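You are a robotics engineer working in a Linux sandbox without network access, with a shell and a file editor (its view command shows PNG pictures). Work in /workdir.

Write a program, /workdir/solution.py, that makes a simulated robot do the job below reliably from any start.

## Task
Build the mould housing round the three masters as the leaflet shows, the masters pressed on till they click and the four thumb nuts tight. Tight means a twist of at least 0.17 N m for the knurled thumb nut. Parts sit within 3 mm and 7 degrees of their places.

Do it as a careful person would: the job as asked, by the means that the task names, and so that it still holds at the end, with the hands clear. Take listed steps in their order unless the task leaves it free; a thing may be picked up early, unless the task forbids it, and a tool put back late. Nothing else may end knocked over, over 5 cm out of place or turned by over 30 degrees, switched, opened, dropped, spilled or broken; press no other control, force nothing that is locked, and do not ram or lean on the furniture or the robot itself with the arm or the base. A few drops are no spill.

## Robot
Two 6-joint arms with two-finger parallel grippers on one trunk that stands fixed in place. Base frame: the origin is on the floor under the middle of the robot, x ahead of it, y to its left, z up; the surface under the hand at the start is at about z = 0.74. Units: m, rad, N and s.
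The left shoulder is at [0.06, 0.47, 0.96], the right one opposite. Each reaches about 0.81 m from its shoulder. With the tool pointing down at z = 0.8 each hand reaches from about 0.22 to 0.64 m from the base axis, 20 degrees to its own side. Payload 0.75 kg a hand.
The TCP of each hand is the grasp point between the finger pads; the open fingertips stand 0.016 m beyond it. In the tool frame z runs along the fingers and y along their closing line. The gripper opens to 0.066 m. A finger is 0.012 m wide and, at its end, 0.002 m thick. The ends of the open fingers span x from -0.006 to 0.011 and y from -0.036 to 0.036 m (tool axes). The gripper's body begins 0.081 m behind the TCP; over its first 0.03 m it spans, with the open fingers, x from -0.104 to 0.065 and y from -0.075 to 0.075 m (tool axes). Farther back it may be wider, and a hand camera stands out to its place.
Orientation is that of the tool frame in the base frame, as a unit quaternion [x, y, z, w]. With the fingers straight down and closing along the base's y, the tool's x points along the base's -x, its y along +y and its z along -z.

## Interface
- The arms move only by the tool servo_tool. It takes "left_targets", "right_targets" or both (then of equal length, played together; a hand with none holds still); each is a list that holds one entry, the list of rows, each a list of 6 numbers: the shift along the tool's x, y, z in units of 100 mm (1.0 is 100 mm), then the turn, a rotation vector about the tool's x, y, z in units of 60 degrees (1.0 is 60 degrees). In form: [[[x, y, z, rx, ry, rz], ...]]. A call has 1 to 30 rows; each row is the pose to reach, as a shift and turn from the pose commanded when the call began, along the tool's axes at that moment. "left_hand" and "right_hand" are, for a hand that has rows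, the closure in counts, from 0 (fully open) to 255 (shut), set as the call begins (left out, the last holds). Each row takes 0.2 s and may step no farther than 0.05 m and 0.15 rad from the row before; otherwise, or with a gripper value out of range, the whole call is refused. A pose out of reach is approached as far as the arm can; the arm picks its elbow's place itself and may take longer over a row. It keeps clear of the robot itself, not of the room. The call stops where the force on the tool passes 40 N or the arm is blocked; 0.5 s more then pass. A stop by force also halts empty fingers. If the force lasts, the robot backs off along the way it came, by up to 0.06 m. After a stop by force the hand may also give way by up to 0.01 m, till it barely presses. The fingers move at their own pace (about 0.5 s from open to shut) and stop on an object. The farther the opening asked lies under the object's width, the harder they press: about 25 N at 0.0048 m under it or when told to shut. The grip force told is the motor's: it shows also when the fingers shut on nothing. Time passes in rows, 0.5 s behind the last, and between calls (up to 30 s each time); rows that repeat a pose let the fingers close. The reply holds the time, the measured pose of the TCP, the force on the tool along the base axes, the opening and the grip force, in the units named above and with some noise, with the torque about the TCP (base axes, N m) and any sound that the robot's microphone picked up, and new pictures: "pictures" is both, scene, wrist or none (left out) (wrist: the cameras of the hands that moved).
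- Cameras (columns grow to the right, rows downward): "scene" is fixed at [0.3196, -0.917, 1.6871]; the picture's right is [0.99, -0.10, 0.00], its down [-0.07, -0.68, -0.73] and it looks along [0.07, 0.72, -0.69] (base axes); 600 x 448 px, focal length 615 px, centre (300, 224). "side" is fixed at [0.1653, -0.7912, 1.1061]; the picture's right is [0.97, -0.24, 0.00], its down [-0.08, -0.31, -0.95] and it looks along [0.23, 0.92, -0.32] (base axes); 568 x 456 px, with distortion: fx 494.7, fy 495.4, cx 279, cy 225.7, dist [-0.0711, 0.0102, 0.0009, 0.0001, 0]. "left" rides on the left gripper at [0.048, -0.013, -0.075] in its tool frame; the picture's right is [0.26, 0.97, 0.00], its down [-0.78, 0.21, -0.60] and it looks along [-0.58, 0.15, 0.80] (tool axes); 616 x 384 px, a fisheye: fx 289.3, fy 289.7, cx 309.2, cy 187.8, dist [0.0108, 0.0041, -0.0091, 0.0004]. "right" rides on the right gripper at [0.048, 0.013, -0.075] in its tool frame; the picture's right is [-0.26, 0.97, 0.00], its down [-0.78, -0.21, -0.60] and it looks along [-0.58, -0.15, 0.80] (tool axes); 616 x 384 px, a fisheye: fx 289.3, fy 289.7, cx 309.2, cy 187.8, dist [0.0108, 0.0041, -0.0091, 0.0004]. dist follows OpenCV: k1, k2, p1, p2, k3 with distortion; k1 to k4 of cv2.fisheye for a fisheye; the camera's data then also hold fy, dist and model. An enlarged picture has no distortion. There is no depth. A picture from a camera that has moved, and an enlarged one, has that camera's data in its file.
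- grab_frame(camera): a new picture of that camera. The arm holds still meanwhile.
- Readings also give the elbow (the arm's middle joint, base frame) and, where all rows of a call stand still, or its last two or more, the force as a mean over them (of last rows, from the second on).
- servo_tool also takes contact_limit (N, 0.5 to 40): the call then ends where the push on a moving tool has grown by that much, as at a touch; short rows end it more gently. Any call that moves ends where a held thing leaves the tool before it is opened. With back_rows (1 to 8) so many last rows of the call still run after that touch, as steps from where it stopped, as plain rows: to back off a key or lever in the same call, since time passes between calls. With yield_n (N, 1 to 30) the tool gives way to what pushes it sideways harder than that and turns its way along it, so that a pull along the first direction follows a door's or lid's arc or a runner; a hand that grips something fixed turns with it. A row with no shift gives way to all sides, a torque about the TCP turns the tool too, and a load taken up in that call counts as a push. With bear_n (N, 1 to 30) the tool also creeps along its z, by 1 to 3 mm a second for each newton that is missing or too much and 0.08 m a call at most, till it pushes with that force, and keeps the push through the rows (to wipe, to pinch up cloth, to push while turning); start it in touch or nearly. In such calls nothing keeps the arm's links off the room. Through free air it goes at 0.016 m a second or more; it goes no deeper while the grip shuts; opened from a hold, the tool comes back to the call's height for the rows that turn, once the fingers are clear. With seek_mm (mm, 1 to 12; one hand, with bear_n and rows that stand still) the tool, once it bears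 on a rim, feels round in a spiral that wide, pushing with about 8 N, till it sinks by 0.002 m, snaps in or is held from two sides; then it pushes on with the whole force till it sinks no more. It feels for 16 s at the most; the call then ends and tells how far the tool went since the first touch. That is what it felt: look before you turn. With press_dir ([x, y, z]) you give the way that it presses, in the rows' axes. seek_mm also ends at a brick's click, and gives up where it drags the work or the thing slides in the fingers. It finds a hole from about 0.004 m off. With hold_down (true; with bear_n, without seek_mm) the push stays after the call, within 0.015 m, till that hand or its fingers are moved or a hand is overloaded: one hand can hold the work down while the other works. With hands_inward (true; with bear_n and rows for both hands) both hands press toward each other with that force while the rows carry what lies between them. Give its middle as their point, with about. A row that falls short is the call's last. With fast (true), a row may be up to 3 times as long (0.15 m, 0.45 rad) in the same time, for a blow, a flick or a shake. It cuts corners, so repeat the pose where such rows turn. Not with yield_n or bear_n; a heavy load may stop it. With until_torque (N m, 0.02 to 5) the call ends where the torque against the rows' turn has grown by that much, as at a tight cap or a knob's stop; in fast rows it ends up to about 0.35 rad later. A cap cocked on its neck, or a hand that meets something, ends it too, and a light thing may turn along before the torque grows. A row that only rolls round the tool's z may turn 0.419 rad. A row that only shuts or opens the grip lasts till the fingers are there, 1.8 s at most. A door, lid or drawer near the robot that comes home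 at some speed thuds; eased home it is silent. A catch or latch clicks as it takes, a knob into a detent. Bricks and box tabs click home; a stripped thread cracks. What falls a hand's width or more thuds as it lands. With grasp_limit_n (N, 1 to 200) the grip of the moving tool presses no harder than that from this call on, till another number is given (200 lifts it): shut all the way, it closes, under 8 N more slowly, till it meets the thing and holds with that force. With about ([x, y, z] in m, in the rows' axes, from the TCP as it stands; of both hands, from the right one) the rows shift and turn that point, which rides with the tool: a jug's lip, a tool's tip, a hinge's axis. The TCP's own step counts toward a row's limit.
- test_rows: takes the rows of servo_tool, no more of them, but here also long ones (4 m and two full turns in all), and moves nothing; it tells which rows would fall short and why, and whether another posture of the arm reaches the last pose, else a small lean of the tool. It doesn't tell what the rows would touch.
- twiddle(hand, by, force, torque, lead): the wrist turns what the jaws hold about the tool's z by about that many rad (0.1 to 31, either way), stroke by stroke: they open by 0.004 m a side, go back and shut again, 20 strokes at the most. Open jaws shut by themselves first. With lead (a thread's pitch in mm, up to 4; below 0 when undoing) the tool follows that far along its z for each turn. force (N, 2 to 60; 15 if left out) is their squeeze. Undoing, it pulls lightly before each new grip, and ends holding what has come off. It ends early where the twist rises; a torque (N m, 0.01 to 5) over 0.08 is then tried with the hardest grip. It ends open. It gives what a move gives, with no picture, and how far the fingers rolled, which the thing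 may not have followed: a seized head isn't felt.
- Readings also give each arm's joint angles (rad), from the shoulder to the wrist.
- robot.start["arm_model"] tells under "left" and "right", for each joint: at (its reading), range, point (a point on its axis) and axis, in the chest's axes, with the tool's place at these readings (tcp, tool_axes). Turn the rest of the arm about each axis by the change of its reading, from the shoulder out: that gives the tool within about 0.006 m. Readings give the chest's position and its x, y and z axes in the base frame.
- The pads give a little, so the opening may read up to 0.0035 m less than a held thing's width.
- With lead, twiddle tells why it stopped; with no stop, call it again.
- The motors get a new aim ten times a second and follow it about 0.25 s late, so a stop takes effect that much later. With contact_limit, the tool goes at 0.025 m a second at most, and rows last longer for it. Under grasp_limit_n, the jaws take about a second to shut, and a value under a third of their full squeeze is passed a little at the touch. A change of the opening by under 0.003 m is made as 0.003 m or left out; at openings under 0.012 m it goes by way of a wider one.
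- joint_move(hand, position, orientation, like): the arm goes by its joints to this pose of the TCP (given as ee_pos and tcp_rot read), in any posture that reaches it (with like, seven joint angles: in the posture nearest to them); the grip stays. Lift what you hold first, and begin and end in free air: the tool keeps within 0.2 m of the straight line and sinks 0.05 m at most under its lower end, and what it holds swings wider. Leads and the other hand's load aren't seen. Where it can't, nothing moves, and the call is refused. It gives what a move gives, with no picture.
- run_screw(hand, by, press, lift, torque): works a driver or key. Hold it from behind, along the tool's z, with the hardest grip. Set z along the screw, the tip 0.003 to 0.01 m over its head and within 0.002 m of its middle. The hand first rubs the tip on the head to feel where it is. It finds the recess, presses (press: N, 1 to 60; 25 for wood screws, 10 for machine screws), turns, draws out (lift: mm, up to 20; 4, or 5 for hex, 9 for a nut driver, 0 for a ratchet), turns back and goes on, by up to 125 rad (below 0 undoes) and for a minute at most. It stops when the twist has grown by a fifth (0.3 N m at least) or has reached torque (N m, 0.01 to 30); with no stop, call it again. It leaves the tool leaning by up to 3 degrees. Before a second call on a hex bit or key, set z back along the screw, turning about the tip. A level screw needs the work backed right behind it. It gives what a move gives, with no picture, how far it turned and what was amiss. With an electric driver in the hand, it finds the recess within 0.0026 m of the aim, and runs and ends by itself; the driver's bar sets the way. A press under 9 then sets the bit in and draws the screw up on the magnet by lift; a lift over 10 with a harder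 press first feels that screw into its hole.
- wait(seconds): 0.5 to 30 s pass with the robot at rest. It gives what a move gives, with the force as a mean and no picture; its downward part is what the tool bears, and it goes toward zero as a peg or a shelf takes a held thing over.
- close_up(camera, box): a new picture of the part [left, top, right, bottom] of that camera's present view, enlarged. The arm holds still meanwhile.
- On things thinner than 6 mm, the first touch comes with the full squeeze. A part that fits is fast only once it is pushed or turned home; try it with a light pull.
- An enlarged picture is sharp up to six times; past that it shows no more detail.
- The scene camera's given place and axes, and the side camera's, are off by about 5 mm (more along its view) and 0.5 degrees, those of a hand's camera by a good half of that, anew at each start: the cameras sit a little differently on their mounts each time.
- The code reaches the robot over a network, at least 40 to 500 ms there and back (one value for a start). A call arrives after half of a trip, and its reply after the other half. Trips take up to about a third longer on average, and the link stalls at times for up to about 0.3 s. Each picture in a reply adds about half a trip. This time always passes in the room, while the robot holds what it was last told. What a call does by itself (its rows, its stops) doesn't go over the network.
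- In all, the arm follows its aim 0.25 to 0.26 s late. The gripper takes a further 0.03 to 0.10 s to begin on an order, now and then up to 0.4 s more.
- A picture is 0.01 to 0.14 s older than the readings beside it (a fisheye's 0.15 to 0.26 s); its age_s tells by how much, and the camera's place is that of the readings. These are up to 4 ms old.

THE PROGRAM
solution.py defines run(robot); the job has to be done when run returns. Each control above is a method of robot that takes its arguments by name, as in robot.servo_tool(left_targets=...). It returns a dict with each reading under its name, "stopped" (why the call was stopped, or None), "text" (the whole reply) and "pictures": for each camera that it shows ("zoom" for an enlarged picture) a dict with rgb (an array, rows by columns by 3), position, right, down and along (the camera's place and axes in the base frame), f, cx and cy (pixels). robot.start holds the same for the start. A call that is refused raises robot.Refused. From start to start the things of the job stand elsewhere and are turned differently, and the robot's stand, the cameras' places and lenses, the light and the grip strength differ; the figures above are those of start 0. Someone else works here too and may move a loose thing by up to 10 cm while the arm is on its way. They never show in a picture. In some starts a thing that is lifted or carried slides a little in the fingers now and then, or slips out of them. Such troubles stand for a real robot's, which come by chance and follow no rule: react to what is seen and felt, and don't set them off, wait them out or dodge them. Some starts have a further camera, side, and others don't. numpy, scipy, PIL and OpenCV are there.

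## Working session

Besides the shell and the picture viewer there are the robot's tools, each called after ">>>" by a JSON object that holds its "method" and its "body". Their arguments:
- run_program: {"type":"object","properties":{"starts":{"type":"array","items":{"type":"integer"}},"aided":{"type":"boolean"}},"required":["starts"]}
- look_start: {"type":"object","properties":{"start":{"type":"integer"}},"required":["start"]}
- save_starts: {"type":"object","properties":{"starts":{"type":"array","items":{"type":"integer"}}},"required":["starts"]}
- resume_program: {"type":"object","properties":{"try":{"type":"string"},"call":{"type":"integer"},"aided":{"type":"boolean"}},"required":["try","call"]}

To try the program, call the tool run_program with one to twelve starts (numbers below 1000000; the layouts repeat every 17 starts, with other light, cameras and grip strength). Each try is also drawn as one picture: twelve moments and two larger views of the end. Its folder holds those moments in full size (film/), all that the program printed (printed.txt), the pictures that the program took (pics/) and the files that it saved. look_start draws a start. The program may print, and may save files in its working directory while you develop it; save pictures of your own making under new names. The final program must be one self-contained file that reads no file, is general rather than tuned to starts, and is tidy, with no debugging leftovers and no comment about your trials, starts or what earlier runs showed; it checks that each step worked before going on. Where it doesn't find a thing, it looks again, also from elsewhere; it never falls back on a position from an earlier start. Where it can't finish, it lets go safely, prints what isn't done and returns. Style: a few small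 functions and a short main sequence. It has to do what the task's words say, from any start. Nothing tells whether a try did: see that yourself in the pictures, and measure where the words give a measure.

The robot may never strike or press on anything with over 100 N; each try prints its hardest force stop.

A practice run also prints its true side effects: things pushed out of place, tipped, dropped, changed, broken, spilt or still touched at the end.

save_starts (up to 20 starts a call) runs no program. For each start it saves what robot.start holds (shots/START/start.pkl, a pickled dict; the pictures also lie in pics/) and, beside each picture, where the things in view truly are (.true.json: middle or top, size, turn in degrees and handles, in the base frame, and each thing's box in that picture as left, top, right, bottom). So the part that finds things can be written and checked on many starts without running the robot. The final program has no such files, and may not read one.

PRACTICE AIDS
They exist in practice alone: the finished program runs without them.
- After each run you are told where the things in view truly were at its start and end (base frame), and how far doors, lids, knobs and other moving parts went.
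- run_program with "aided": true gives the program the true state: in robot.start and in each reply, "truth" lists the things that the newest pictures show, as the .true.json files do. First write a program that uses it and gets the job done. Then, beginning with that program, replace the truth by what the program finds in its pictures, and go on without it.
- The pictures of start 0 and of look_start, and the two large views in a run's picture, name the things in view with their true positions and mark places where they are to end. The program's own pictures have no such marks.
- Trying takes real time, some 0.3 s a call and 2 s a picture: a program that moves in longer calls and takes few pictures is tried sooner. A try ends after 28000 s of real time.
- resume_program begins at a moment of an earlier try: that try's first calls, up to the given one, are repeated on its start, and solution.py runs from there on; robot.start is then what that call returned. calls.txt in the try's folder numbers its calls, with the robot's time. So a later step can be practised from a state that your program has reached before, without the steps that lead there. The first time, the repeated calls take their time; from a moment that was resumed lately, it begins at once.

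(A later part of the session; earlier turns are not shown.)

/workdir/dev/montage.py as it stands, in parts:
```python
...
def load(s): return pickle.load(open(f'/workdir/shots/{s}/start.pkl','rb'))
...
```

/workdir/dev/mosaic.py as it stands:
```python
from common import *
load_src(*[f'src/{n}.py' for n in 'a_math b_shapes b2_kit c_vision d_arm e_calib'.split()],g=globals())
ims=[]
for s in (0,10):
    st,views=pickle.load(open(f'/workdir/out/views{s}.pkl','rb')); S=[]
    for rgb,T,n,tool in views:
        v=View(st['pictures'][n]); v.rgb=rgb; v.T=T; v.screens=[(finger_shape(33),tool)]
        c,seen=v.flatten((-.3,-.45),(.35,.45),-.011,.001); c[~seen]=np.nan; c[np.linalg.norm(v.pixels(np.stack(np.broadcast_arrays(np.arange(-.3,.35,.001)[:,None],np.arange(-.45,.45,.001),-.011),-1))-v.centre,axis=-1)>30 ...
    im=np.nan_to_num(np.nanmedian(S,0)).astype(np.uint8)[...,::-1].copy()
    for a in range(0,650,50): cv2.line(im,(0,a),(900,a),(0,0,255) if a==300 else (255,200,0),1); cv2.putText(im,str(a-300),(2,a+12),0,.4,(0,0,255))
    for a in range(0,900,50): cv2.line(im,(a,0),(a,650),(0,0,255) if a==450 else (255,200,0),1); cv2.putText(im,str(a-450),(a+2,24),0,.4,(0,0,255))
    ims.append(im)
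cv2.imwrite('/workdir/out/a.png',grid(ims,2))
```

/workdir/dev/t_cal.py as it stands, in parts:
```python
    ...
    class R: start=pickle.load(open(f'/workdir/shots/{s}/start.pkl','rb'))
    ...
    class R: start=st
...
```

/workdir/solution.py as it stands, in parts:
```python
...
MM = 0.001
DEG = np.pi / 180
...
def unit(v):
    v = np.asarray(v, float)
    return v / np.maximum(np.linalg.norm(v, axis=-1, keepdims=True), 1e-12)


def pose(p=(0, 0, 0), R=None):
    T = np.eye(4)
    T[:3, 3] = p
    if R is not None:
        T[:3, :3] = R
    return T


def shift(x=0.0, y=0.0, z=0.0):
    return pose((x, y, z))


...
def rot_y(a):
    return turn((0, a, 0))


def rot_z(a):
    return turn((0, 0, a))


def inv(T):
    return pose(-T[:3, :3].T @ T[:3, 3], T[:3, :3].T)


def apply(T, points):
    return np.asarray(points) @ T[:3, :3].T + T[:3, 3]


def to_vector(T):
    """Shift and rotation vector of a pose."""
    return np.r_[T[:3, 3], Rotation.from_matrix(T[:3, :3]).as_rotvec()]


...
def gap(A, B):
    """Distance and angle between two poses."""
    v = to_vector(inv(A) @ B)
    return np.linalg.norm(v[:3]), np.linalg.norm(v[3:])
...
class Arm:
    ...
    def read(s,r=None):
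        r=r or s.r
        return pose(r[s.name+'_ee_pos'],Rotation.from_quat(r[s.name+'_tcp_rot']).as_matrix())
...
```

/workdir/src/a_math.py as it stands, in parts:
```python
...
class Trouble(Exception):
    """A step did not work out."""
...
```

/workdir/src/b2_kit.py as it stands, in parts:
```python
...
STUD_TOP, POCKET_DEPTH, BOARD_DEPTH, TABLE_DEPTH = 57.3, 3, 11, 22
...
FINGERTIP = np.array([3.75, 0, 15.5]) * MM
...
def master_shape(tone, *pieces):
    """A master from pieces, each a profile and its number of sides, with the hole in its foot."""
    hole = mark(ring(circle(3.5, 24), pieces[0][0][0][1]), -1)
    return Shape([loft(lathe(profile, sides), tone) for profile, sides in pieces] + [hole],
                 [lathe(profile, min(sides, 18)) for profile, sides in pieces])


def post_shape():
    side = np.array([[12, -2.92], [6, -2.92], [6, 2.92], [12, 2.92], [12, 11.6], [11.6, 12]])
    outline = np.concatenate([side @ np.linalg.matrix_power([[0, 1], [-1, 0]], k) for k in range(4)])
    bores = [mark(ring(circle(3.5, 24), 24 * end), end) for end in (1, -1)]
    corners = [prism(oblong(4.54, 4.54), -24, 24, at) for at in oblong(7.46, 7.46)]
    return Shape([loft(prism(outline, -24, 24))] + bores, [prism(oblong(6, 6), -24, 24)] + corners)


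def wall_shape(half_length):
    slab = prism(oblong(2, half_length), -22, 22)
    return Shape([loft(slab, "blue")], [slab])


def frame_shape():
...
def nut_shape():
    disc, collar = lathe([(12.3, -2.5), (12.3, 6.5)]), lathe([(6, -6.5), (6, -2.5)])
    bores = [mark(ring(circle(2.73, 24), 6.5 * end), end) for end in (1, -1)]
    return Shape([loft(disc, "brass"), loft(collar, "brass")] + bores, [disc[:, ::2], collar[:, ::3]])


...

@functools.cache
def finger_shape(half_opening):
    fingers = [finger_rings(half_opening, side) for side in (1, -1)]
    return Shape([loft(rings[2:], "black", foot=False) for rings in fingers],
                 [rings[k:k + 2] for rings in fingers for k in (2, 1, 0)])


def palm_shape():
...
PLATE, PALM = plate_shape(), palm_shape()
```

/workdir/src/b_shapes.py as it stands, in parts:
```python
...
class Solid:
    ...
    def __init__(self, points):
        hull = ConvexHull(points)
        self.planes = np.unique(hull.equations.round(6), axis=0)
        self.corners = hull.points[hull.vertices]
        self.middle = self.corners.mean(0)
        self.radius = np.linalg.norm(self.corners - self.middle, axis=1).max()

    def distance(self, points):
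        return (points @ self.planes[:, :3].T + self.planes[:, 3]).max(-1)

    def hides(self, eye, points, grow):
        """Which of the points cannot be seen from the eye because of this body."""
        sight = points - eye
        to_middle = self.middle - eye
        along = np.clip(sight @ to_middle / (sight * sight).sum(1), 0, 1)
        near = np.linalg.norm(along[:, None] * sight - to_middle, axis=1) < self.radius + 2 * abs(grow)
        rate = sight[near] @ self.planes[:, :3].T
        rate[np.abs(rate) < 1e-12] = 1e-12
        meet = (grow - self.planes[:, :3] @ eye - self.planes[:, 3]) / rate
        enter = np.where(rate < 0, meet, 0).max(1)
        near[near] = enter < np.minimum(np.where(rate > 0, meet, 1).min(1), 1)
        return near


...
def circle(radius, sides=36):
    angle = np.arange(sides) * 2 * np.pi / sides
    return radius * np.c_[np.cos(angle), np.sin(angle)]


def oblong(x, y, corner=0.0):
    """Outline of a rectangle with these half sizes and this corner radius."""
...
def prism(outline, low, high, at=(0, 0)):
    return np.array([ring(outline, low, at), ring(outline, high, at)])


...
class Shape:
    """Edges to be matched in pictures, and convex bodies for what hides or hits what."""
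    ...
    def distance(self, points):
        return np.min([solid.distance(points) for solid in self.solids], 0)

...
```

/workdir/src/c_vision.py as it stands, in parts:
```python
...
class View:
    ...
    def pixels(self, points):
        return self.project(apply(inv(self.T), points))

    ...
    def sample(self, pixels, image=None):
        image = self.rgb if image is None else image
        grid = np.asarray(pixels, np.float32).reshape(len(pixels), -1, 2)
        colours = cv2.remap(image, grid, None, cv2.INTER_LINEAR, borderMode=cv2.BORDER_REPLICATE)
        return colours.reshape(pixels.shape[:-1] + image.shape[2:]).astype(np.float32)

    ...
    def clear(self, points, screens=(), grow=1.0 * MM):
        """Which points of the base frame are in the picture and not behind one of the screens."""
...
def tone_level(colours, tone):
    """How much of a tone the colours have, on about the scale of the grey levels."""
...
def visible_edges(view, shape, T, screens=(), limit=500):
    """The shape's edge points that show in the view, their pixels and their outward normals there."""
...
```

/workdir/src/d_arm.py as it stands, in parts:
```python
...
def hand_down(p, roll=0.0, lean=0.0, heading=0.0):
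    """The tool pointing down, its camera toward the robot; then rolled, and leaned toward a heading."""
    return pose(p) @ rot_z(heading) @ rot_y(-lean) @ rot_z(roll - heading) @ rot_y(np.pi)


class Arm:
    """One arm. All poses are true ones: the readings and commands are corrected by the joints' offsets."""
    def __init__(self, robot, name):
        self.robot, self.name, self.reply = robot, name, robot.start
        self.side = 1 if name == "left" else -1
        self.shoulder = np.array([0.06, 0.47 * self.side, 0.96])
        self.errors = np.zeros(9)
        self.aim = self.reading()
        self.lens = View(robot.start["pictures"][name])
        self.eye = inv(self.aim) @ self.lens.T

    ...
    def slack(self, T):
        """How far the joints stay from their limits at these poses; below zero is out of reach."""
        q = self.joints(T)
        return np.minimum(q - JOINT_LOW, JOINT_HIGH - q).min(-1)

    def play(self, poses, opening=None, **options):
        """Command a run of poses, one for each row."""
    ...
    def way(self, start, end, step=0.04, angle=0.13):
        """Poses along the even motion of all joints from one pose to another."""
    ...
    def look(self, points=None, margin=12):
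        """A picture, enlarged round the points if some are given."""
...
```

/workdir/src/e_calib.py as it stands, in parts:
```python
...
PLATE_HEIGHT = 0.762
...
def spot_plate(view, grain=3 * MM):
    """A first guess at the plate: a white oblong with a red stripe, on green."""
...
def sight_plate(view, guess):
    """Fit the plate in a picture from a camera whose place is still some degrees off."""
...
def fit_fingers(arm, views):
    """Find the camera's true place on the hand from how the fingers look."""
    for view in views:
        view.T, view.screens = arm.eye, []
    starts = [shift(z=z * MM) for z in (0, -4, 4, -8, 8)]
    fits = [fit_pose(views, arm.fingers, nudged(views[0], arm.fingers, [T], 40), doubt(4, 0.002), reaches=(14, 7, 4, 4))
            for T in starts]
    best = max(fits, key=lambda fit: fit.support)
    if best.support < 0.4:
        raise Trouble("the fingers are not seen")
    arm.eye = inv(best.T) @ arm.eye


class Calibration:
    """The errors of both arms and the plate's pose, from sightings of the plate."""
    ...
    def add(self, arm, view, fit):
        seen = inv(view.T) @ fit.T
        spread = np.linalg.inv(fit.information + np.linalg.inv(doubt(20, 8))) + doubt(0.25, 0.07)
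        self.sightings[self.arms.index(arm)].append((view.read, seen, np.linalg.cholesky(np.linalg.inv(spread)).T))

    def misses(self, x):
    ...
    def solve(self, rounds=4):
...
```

View /workdir/out/a.png

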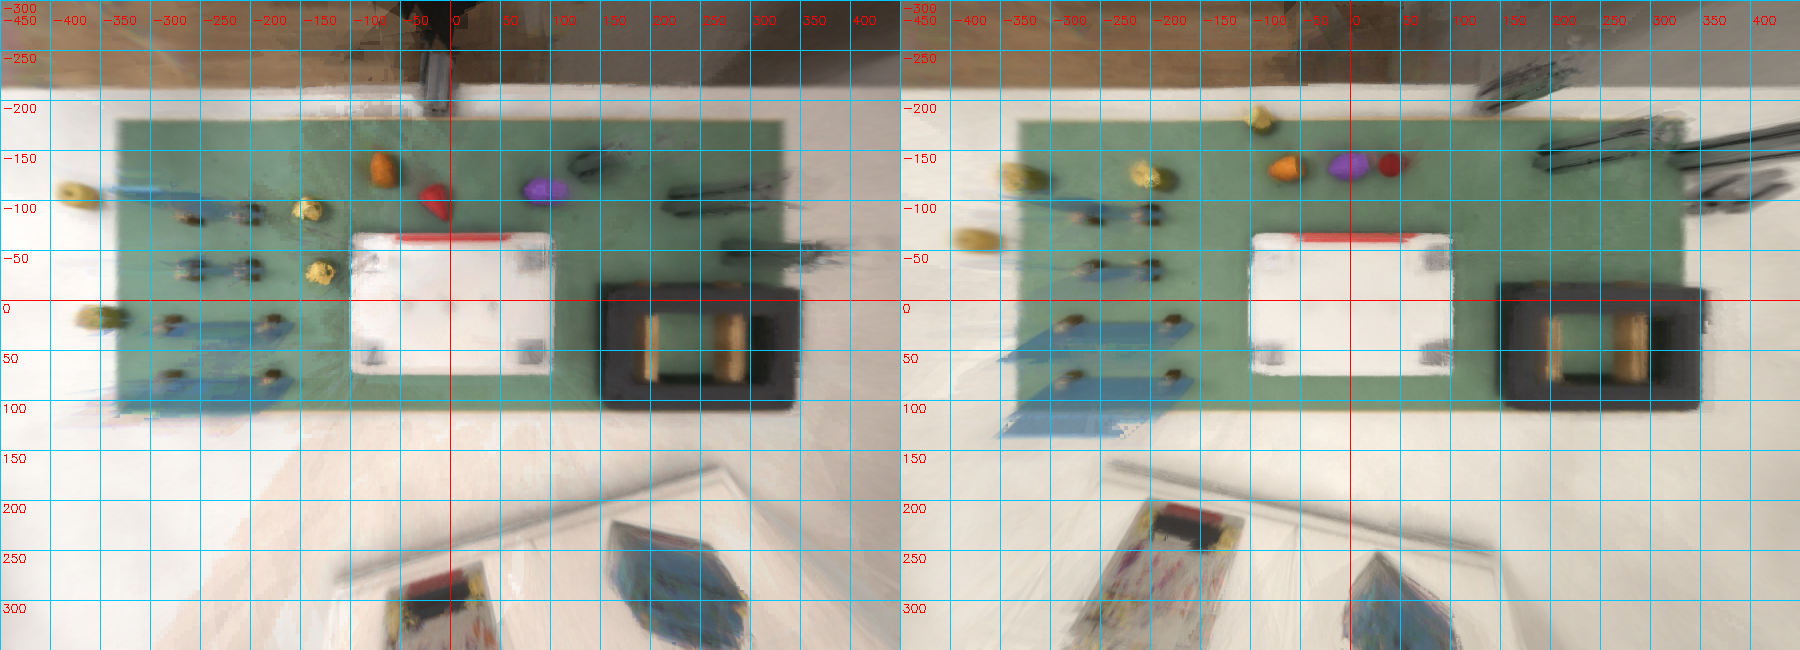

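```bash
cd /workdir
python3 - <<'E'
s=open('/workdir/src/b_shapes.py').read()
s=s.replace('''    def hides(self, eye, points, grow):
        """Which of the points cannot''','''    def skin(self, step):
        """Points all over the surface, no more than about a step apart."""
        points = []
        for a, b, c in self.facets:
            n = int(max(np.linalg.norm([a - b, b - c, c - a], axis=1)) / step) + 1
            u, v = np.nonzero(np.add.outer(np.arange(n + 1), np.arange(n + 1)) <= n)
            points.append(a + np.outer(u, b - a) / n + np.outer(v, c - a) / n)
        points = np.concatenate([self.corners] + points)
        return points[np.unique(np.floor(points / step), axis=0, return_index=True)[1]]

    def hides(self, eye, points, grow):
        """Which of the points cannot''')
s=s.replace("        self.corners = hull.points[hull.vertices]\n","        self.corners, self.facets = hull.points[hull.vertices], hull.points[hull.simplices]\n")
s=s.replace('''    def hides(self, eye, points, grow):
        hidden =''','''    @functools.cache
    def skin(self, step):
        points = np.concatenate([solid.skin(step) for solid in self.solids])
        return points[self.distance(points) > -0.5 * MM]

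    def hides(self, eye, points, grow):
        hidden =''')
open('/workdir/src/b_shapes.py','w').write(s)
s=open('/workdir/src/b2_kit.py').read()
s+='''

class Kind:
    """A kind of part: its shape about its middle, the turns that leave it the same, and how it can lie."""

    def __init__(self, name, shape, tone, spins, flips, rests):
        self.name, self.shape, self.tone, self.round = name, shape, tone, spins == 24
        self.likes = (rot_z(np.arange(spins) * 2 * np.pi / spins) @ rot_y(np.arange(flips) * np.pi)[:, None]).reshape(-1, 4, 4)
        self.rests = [self.grounded(rot_y(tilt * DEG) @ rot_z(spin * DEG)) for tilt, spin in rests]
        self.half = np.abs(shape.corners).max(0)

    def grounded(self, T):
        return shift(z=-apply(T, self.shape.corners)[:, 2].min()) @ T


EGG_PROFILE = [(12.2, -17), (12.2, -7), (12.94, -5), (12.94, -1), (12.5, 3), (11.1, 7), (9.84, 10), (7.8, 13),
               (5.6, 15), (3.55, 16.3), (1, 17)]
EGG = Kind("egg", master_shape("orange", (EGG_PROFILE, 36)), "orange", 24, 1, [(0, 0), (105, 0)])
CONE = Kind("cone", master_shape("red", ([(12, -18), (12, -7.7), (3.3, 17), (2.6, 18)], 36)), "red", 24, 1, [(0, 0), (109, 0)])
CRYSTAL = Kind("crystal", master_shape("purple", ([(11.1, -18), (11.1, -10.1)], 36), ([(13, -10.1), (13, 6.9), (0.3, 18)], 6)),
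               "purple", 6, 1, [(0, 0), (90, 30)])
POST = Kind("post", post_shape(), "any", 4, 2, [(0, 0), (90, 0)])
LONG_WALL = Kind("long wall", wall_shape(68), "blue", 2, 2, [(0, 0), (90, 0)])
SHORT_WALL = Kind("short wall", wall_shape(38), "blue", 2, 2, [(0, 0), (90, 0)])
FRAME = Kind("frame", frame_shape(), "any", 2, 2, [(0, 0)])
NUT = Kind("nut", nut_shape(), "brass", 24, 1, [(0, 0), (90, 0), (180, 0)])
'''
open('/workdir/src/b2_kit.py','w').write(s)
E
cat > src/f_scene.py <<'E'


# ---------------------------------------------------------------- the scene and what may hit what

BOARD, TABLE_EDGE, LEAFLET_EDGE = (-180, 110, 330), -213, 158
RACKS = [(SHORT_WALL, -85), (SHORT_WALL, -30), (LONG_WALL, 25), (LONG_WALL, 80)]
RACK_Y, FRAME_REST = -225, (40, 230)
TALLEST = 70 * MM


def fittings_shape():
    """The wooden blocks that hold the walls and the rails under the frame, in the plate's axes."""
    blocks = [prism(oblong(4.7, 5.8), -BOARD_DEPTH, 1, (x + 7.2 * a, RACK_Y + 0.72 * b * kind.half[1] / MM))
              for kind, x in RACKS for a in (1, -1) for b in (1, -1)]
    rails = [prism(oblong(60, 6), -BOARD_DEPTH, 1, np.add(FRAME_REST, (0, y))) for y in (40, -40)]
    return Shape([], blocks + rails)


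FITTINGS = fittings_shape()


class Thing:
    def __init__(self, kind, T):
        self.kind, self.T, self.slot = kind, T, None

    @property
    def corners(self):
        return apply(self.T, self.kind.shape.corners)


def ground_height(x, y):
    """Height of the board or the table at places given in the plate's axes."""
    on_board = (x > BOARD[0] * MM) & (x < BOARD[1] * MM) & (abs(y) < BOARD[2] * MM)
    return -np.where(on_board, BOARD_DEPTH, TABLE_DEPTH) * MM


class Relief:
    """A height map of everything in the way, widened by each of a few margins."""

    LOW, SIZE, MARGINS = np.array([-0.45, -0.6]), (850, 1200), (1, 3, 7)

    def __init__(self, plate, things, blind=False):
        self.back = inv(plate)
        x, y = np.ix_(*(low + np.arange(n) * MM for low, n in zip(self.LOW, self.SIZE)))
        self.heights = np.float32(ground_height(x, y))
        for shape, T in [(PLATE, plate), (FITTINGS, plate)] + [(thing.kind.shape, thing.T) for thing in things]:
            self.stamp(apply(self.back @ T, shape.skin(0.7 * MM)))
        if blind:
            self.heights[:] = TALLEST + 20 * MM
        self.heights = np.maximum(self.heights, np.float32(2.5 * (x - LEAFLET_EDGE * MM) - TABLE_DEPTH * MM))
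        discs = [cv2.getStructuringElement(cv2.MORPH_ELLIPSE, (2 * m + 1,) * 2) for m in self.MARGINS]
        self.maps = [cv2.dilate(self.heights, disc) for disc in discs]

    def cells(self, points):
        cells = ((points[..., :2] - self.LOW) / MM + 0.5).astype(np.int32)
        return np.clip(cells[..., 0], 0, self.SIZE[0] - 1), np.clip(cells[..., 1], 0, self.SIZE[1] - 1)

    def stamp(self, points):
        np.maximum.at(self.heights, self.cells(points), np.float32(points[:, 2]))

    def room(self, poses, points):
        """For each pose, with how many of the margins the points that ride on it stay clear."""
        levels = []
        for part in np.array_split(poses, len(poses) // 200 + 1):
            moved = apply(self.back @ part, points)
            cells = self.cells(moved)
            levels.append(sum((moved[..., 2] > heights[cells]).all(-1).astype(int) for heights in self.maps))
        return np.concatenate(levels)


@functools.cache
def hand_points(half_opening):
    """Points on the hand, those of the palm set out a little."""
    palm = [solid.skin(7 * MM) for solid in PALM.solids]
    palm = [points + 3 * MM * unit(points - solid.middle) for points, solid in zip(palm, PALM.solids)]
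    fingers = [solid.skin(step * MM) for solid, step in zip(finger_shape(half_opening).solids, (3, 6, 7) * 2)]
    return np.concatenate(fingers + palm)
E
cat > src/g_bench.py <<'E'


# ---------------------------------------------------------------- moving about

class Bench:
    """The two arms and what is known of the things before them."""

    def __init__(self, robot):
        self.robot, self.arms = robot, [Arm(robot, name) for name in ("left", "right")]
        self.things, self.blind, self.calibration = [], True, None

    @property
    def plate(self):
        return self.calibration.plate if self.calibration else shift(0.47, 0, PLATE_HEIGHT)

    def other(self, arm):
        return self.arms[arm is self.arms[0]]

    def relief(self, *without):
        held = [arm.held for arm in self.arms]
        return Relief(self.plate, [t for t in self.things if t not in without and t not in held], self.blind)


def load_points(arm):
    points = hand_points(round(arm.width / 2 / MM))
    if arm.held is None:
        return points
    return np.r_[points, apply(arm.hold, arm.held.kind.shape.skin(4 * MM))]


def rest_pose(arm):
    return hand_down((0.22, 0.44 * arm.side, 1.0))


def raised(arm, T, height):
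    """A pose this much higher, drawn in toward the shoulder as far as the arm's reach demands."""
    inward = unit((arm.shoulder - T[:3, 3]) * (1, 1, 0))
    poses = pose(height * UP + np.outer(np.arange(0, 0.1, 0.005), inward)) @ T
    return poses[np.argmax(arm.slack(poses) > 0.02)]


def route(bench, arm, goal):
    """A clear way to a pose: straight by the joints, or over the top."""
    relief, points, start = bench.relief(), load_points(arm), arm.target
    best = (0, None)
    for rise, drop in sorted(itertools.product((0, 0.03, 0.06, 0.1, 0.16), repeat=2), key=sum):
        stops = [start] + [raised(arm, T, h) for T, h in ((start, rise), (goal, drop)) if h] + [goal]
        fine = np.concatenate([arm.way(a, b, 8 * MM, 0.05) for a, b in zip(stops, stops[1:])])
        room = relief.room(fine, points)
        inner = relief.room(shift(z=-10 * MM) @ fine, points)[4:-4]
        level = room.min() and room.min() + min(inner, default=3)
        if level > best[0]:
            best = level, stops
        if level >= min(room[0], room[-1]) + 3:
            break
    if not best[0]:
        raise Trouble("no clear way for the " + arm.name + " arm")
    return np.concatenate([arm.way(a, b) for a, b in zip(best[1], best[1][1:])])


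def travel(bench, arm, goal, opening=None):
    if not arm.play(np.r_[route(bench, arm, goal), [goal] * 2], opening):
        raise Trouble("the " + arm.name + " arm was stopped on its way")


def park(bench, arm):
    if gap(arm.target, rest_pose(arm))[0] > 0.03:
        travel(bench, arm, rest_pose(arm))


def viewpoints(bench, arm, point, distances, leans=(0, 20, 40)):
    """Poses within reach and clear of everything in which the camera sees a point just past the fingertips."""
    heading = np.arctan2(*(point - arm.shoulder)[1::-1])
    poses = np.array([hand_down((0, 0, 0), heading + roll * DEG, lean * DEG, heading + side * DEG)
                      for roll in range(-150, 151, 30) for lean in leans for side in (-50, 0, 50)[lean == 0:3 - (lean == 0)]])
    sight = unit(FINGERTIP - arm.eye[:3, 3])
    poses = np.concatenate([pose(point - apply(poses, arm.eye[:3, 3] + distance * sight)) @ poses for distance in distances])
    poses = poses[arm.slack(poses) > 0.08]
    return poses[bench.relief().room(shift(z=-10 * MM) @ poses, load_points(arm)) == 3]


def find_plate(bench, arm):
    """Look down from one place after another till the plate is seen, stripe and all."""
    for x, y, roll in [(0.3, 0.15, 0), (0.4, 0.2, -0.4), (0.28, 0.05, 0.3), (0.36, 0.33, -0.8), (0.42, 0.1, -1.2)]:
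        T = hand_down((x, y * arm.side, 1.06), roll * arm.side, 0.15, -0.7 * arm.side)
        if arm.slack(T) < 0:
            continue
        travel(bench, arm, T)
        view = arm.look()
        guess = spot_plate(view)
        fits = [sight_plate(view, guess @ rot_z(half_turn)) for half_turn in (0, np.pi)]
        stripes = [apply(fit.T, np.linspace((-62.5, -50, 0), (-62.5, 50, 0), 21) * MM) for fit in fits]
        reds = [(view.clear(s) & (tone_level(view.sample(view.pixels(s)), "red") > 30)).sum() for s in stripes]
        if max(reds) > 7 and fits[np.argmax(reds)].support > 0.55:
            return fits[np.argmax(reds)].T
    raise Trouble("the base plate is not found")


def calibrate(bench, arm, count=8):
    """Sight the plate from postures that differ as much as possible, and solve for the arm's errors."""
    poses = viewpoints(bench, arm, bench.plate[:3, 3], (0.21, 0.26), (0, 15, 30, 45))
    joints = arm.joints(poses) * (3, 3, 3, 2, 2, 1)
    chosen = [np.argmin(abs(joints[:, 5]))]
    while len(chosen) < count:
        chosen.append(np.linalg.norm(joints[:, None] - joints[chosen], axis=2).min(1).argmax())
    views = []
    for T in poses[sorted(chosen, key=lambda k: joints[k, 5])]:
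        travel(bench, arm, T)
        views.append(arm.look(apply(arm.tool, arm.fingers.corners[arm.fingers.corners[:, 2] > 0]), 35))
    fits = [sight_plate(view, bench.plate) for view in views]
    good = [(view, fit) for view, fit in zip(views, fits) if fit.support > 0.55]
    if len(good) < count / 2 + 1:
        raise Trouble("the plate is seen too seldom to calibrate the " + arm.name + " arm")
    for view, fit in good:
        bench.calibration.add(arm, view, fit)
    bench.calibration.eyes[bench.arms.index(arm)] = fit_fingers(arm, views[::3])
    bench.calibration.solve()
E
python3 - <<'E'
s=open('/workdir/src/e_calib.py').read()
s=s.replace("    arm.eye = inv(best.T) @ arm.eye\n","    return inv(best.T) @ arm.eye\n")
open('/workdir/src/e_calib.py','w').write(s)
s=open('/workdir/src/d_arm.py').read()
s=s.replace("        self.errors = np.zeros(9)\n","        self.errors, self.held, self.hold = np.zeros(9), None, None\n")
open('/workdir/src/d_arm.py','w').write(s)
E
cat > exp/lib.py <<'E'


import pickle, time, os
np.set_printoptions(precision=2,suppress=True,linewidth=200)
KINDS={'egg':EGG,'cone':CONE,'crystal':CRYSTAL,'post':POST,'long':LONG_WALL,'short':SHORT_WALL,'frame':FRAME,'nut':NUT}
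def v6(T): return to_vector(T)*([1000]*3+[1/DEG]*3)
def save_state(bench,f):
    pickle.dump(dict(cal=(bench.calibration.x,bench.calibration.eyes,bench.calibration.sightings),arms=[(a.errors,a.eye,a.aim,a.hold,bench.things.index(a.held) if a.held else None) for a in bench.arms],lens=[a.lens for a in []],
      things=[(t.kind.name,t.T,t.slot) for t in bench.things],pics={k:v for k,v in bench.robot.start['pictures'].items()}),open(f,'wb'))
def load_state(robot,f):
    S=pickle.load(open(f,'rb')); robot.start['pictures']=S['pics']; b=Bench(robot); b.blind=False
    b.calibration=Calibration(b.arms,np.eye(4)); b.calibration.x,b.calibration.eyes,b.calibration.sightings=S['cal']
    for n,T,sl in S['things']:
        t=Thing([k for k in KINDS.values() if k.name==n][0],T); t.slot=sl; b.things.append(t)
    for a,(e,eye,aim,hold,k) in zip(b.arms,S['arms']): a.errors,a.eye,a.aim,a.hold=e,eye,aim,hold; a.held=None if k is None else b.things[k]
    return b
NS=[0]
def snap(view,items=(),tag=''):
    im=view.rgb[...,::-1].copy()
    for k,(shape,T) in enumerate(items):
        e,at,n=visible_edges(view,shape,T,[x for x in items if x[1] is not T],limit=1500)
        for p in at: cv2.circle(im,(int(p[0]*16),int(p[1]*16)),10,[(255,0,255),(0,255,255),(255,255,0)][k%3],-1,cv2.LINE_AA,4)
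    cv2.putText(im,tag,(5,18),0,.6,(0,0,255),2); NS[0]+=1; cv2.imwrite('s%03d.jpg'%NS[0],im)
E
cat > exp/e1.py <<'E'
def run(robot):
    bench=Bench(robot); L,R=bench.arms; t0=time.time()
    park(bench,R)
    bench.calibration=Calibration(bench.arms,find_plate(bench,L)); print('plate',v6(bench.plate))
    calibrate(bench,L); park(bench,L); calibrate(bench,R); park(bench,R)
    C=bench.calibration; print('plate',v6(bench.plate),C.x[4:].reshape(2,-1)*1000,np.std(C.misses(C.x)[31:]),time.time()-t0,time.process_time(),R.reply['time'])
    tr=robot.start['truth']; fr=[t for t in tr if 'frame' in t['name']][0]['centre']
    B=bench.plate@inv(shift(fr[0]-.04,fr[1]-.23,.762))
    for t in tr:
        k=[v for n,v in KINDS.items() if n in t['name']][0]
        bench.things.append(Thing(k,B@pose(t['centre'])@rot_z((t['yaw']+90)*DEG)@rot_y(t['tilt']*DEG)))
    save_state(bench,'state.pkl')
E
cat > mk.sh <<'E'
#!/bin/bash
cd /workdir; cat src/[a-g]*.py exp/lib.py "$@" > solution.py; python3 -m py_compile solution.py && echo built
E
chmod +x mk.sh; ls src; mv src/b2_kit.py src/bb_kit.py; mv src/b_shapes.py src/ba_shapes.py; sed -i 's/b_shapes b2_kit/ba_shapes bb_kit/' dev/t_cal.py dev/mosaic.py; ./mk.sh exp/e1.py; time python3 -c "
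import solution as s,time
t=time.time(); print(len(s.hand_points(33)),time.time()-t)
for i in range(2):
  t=time.time(); r=s.Relief(s.shift(.47,.04,.762),[]); print(time.time()-t)
"
```

```text
a_math.py
b2_kit.py
b_shapes.py
c_vision.py
d_arm.py
e_calib.py
f_scene.py
g_bench.py
built
3510 0.010149955749511719
0.7519617080688477
0.020557165145874023
real	0m1.146s
user	0m1.541s
sys	0m0.072s
```

```bash
cd /workdir && ls && wc -l src/*.py exp/*.py && cat mk.sh
```

```text
__pycache__
build.sh
dev
exp
mk.sh
out
pics
runs
shots
solution.py
src
src_old
start0
  103 src/a_math.py
  132 src/ba_shapes.py
  117 src/bb_kit.py
  207 src/c_vision.py
  125 src/d_arm.py
   93 src/e_calib.py
   77 src/f_scene.py
  117 src/g_bench.py
   45 exp/arm0.py
   32 exp/collect.py
   17 exp/dyn.py
   12 exp/e1.py
   23 exp/lib.py
   59 exp/parts.py
 1159 total
#!/bin/bash
cd /workdir; cat src/[a-g]*.py exp/lib.py "$@" > solution.py; python3 -m py_compile solution.py && echo built
```

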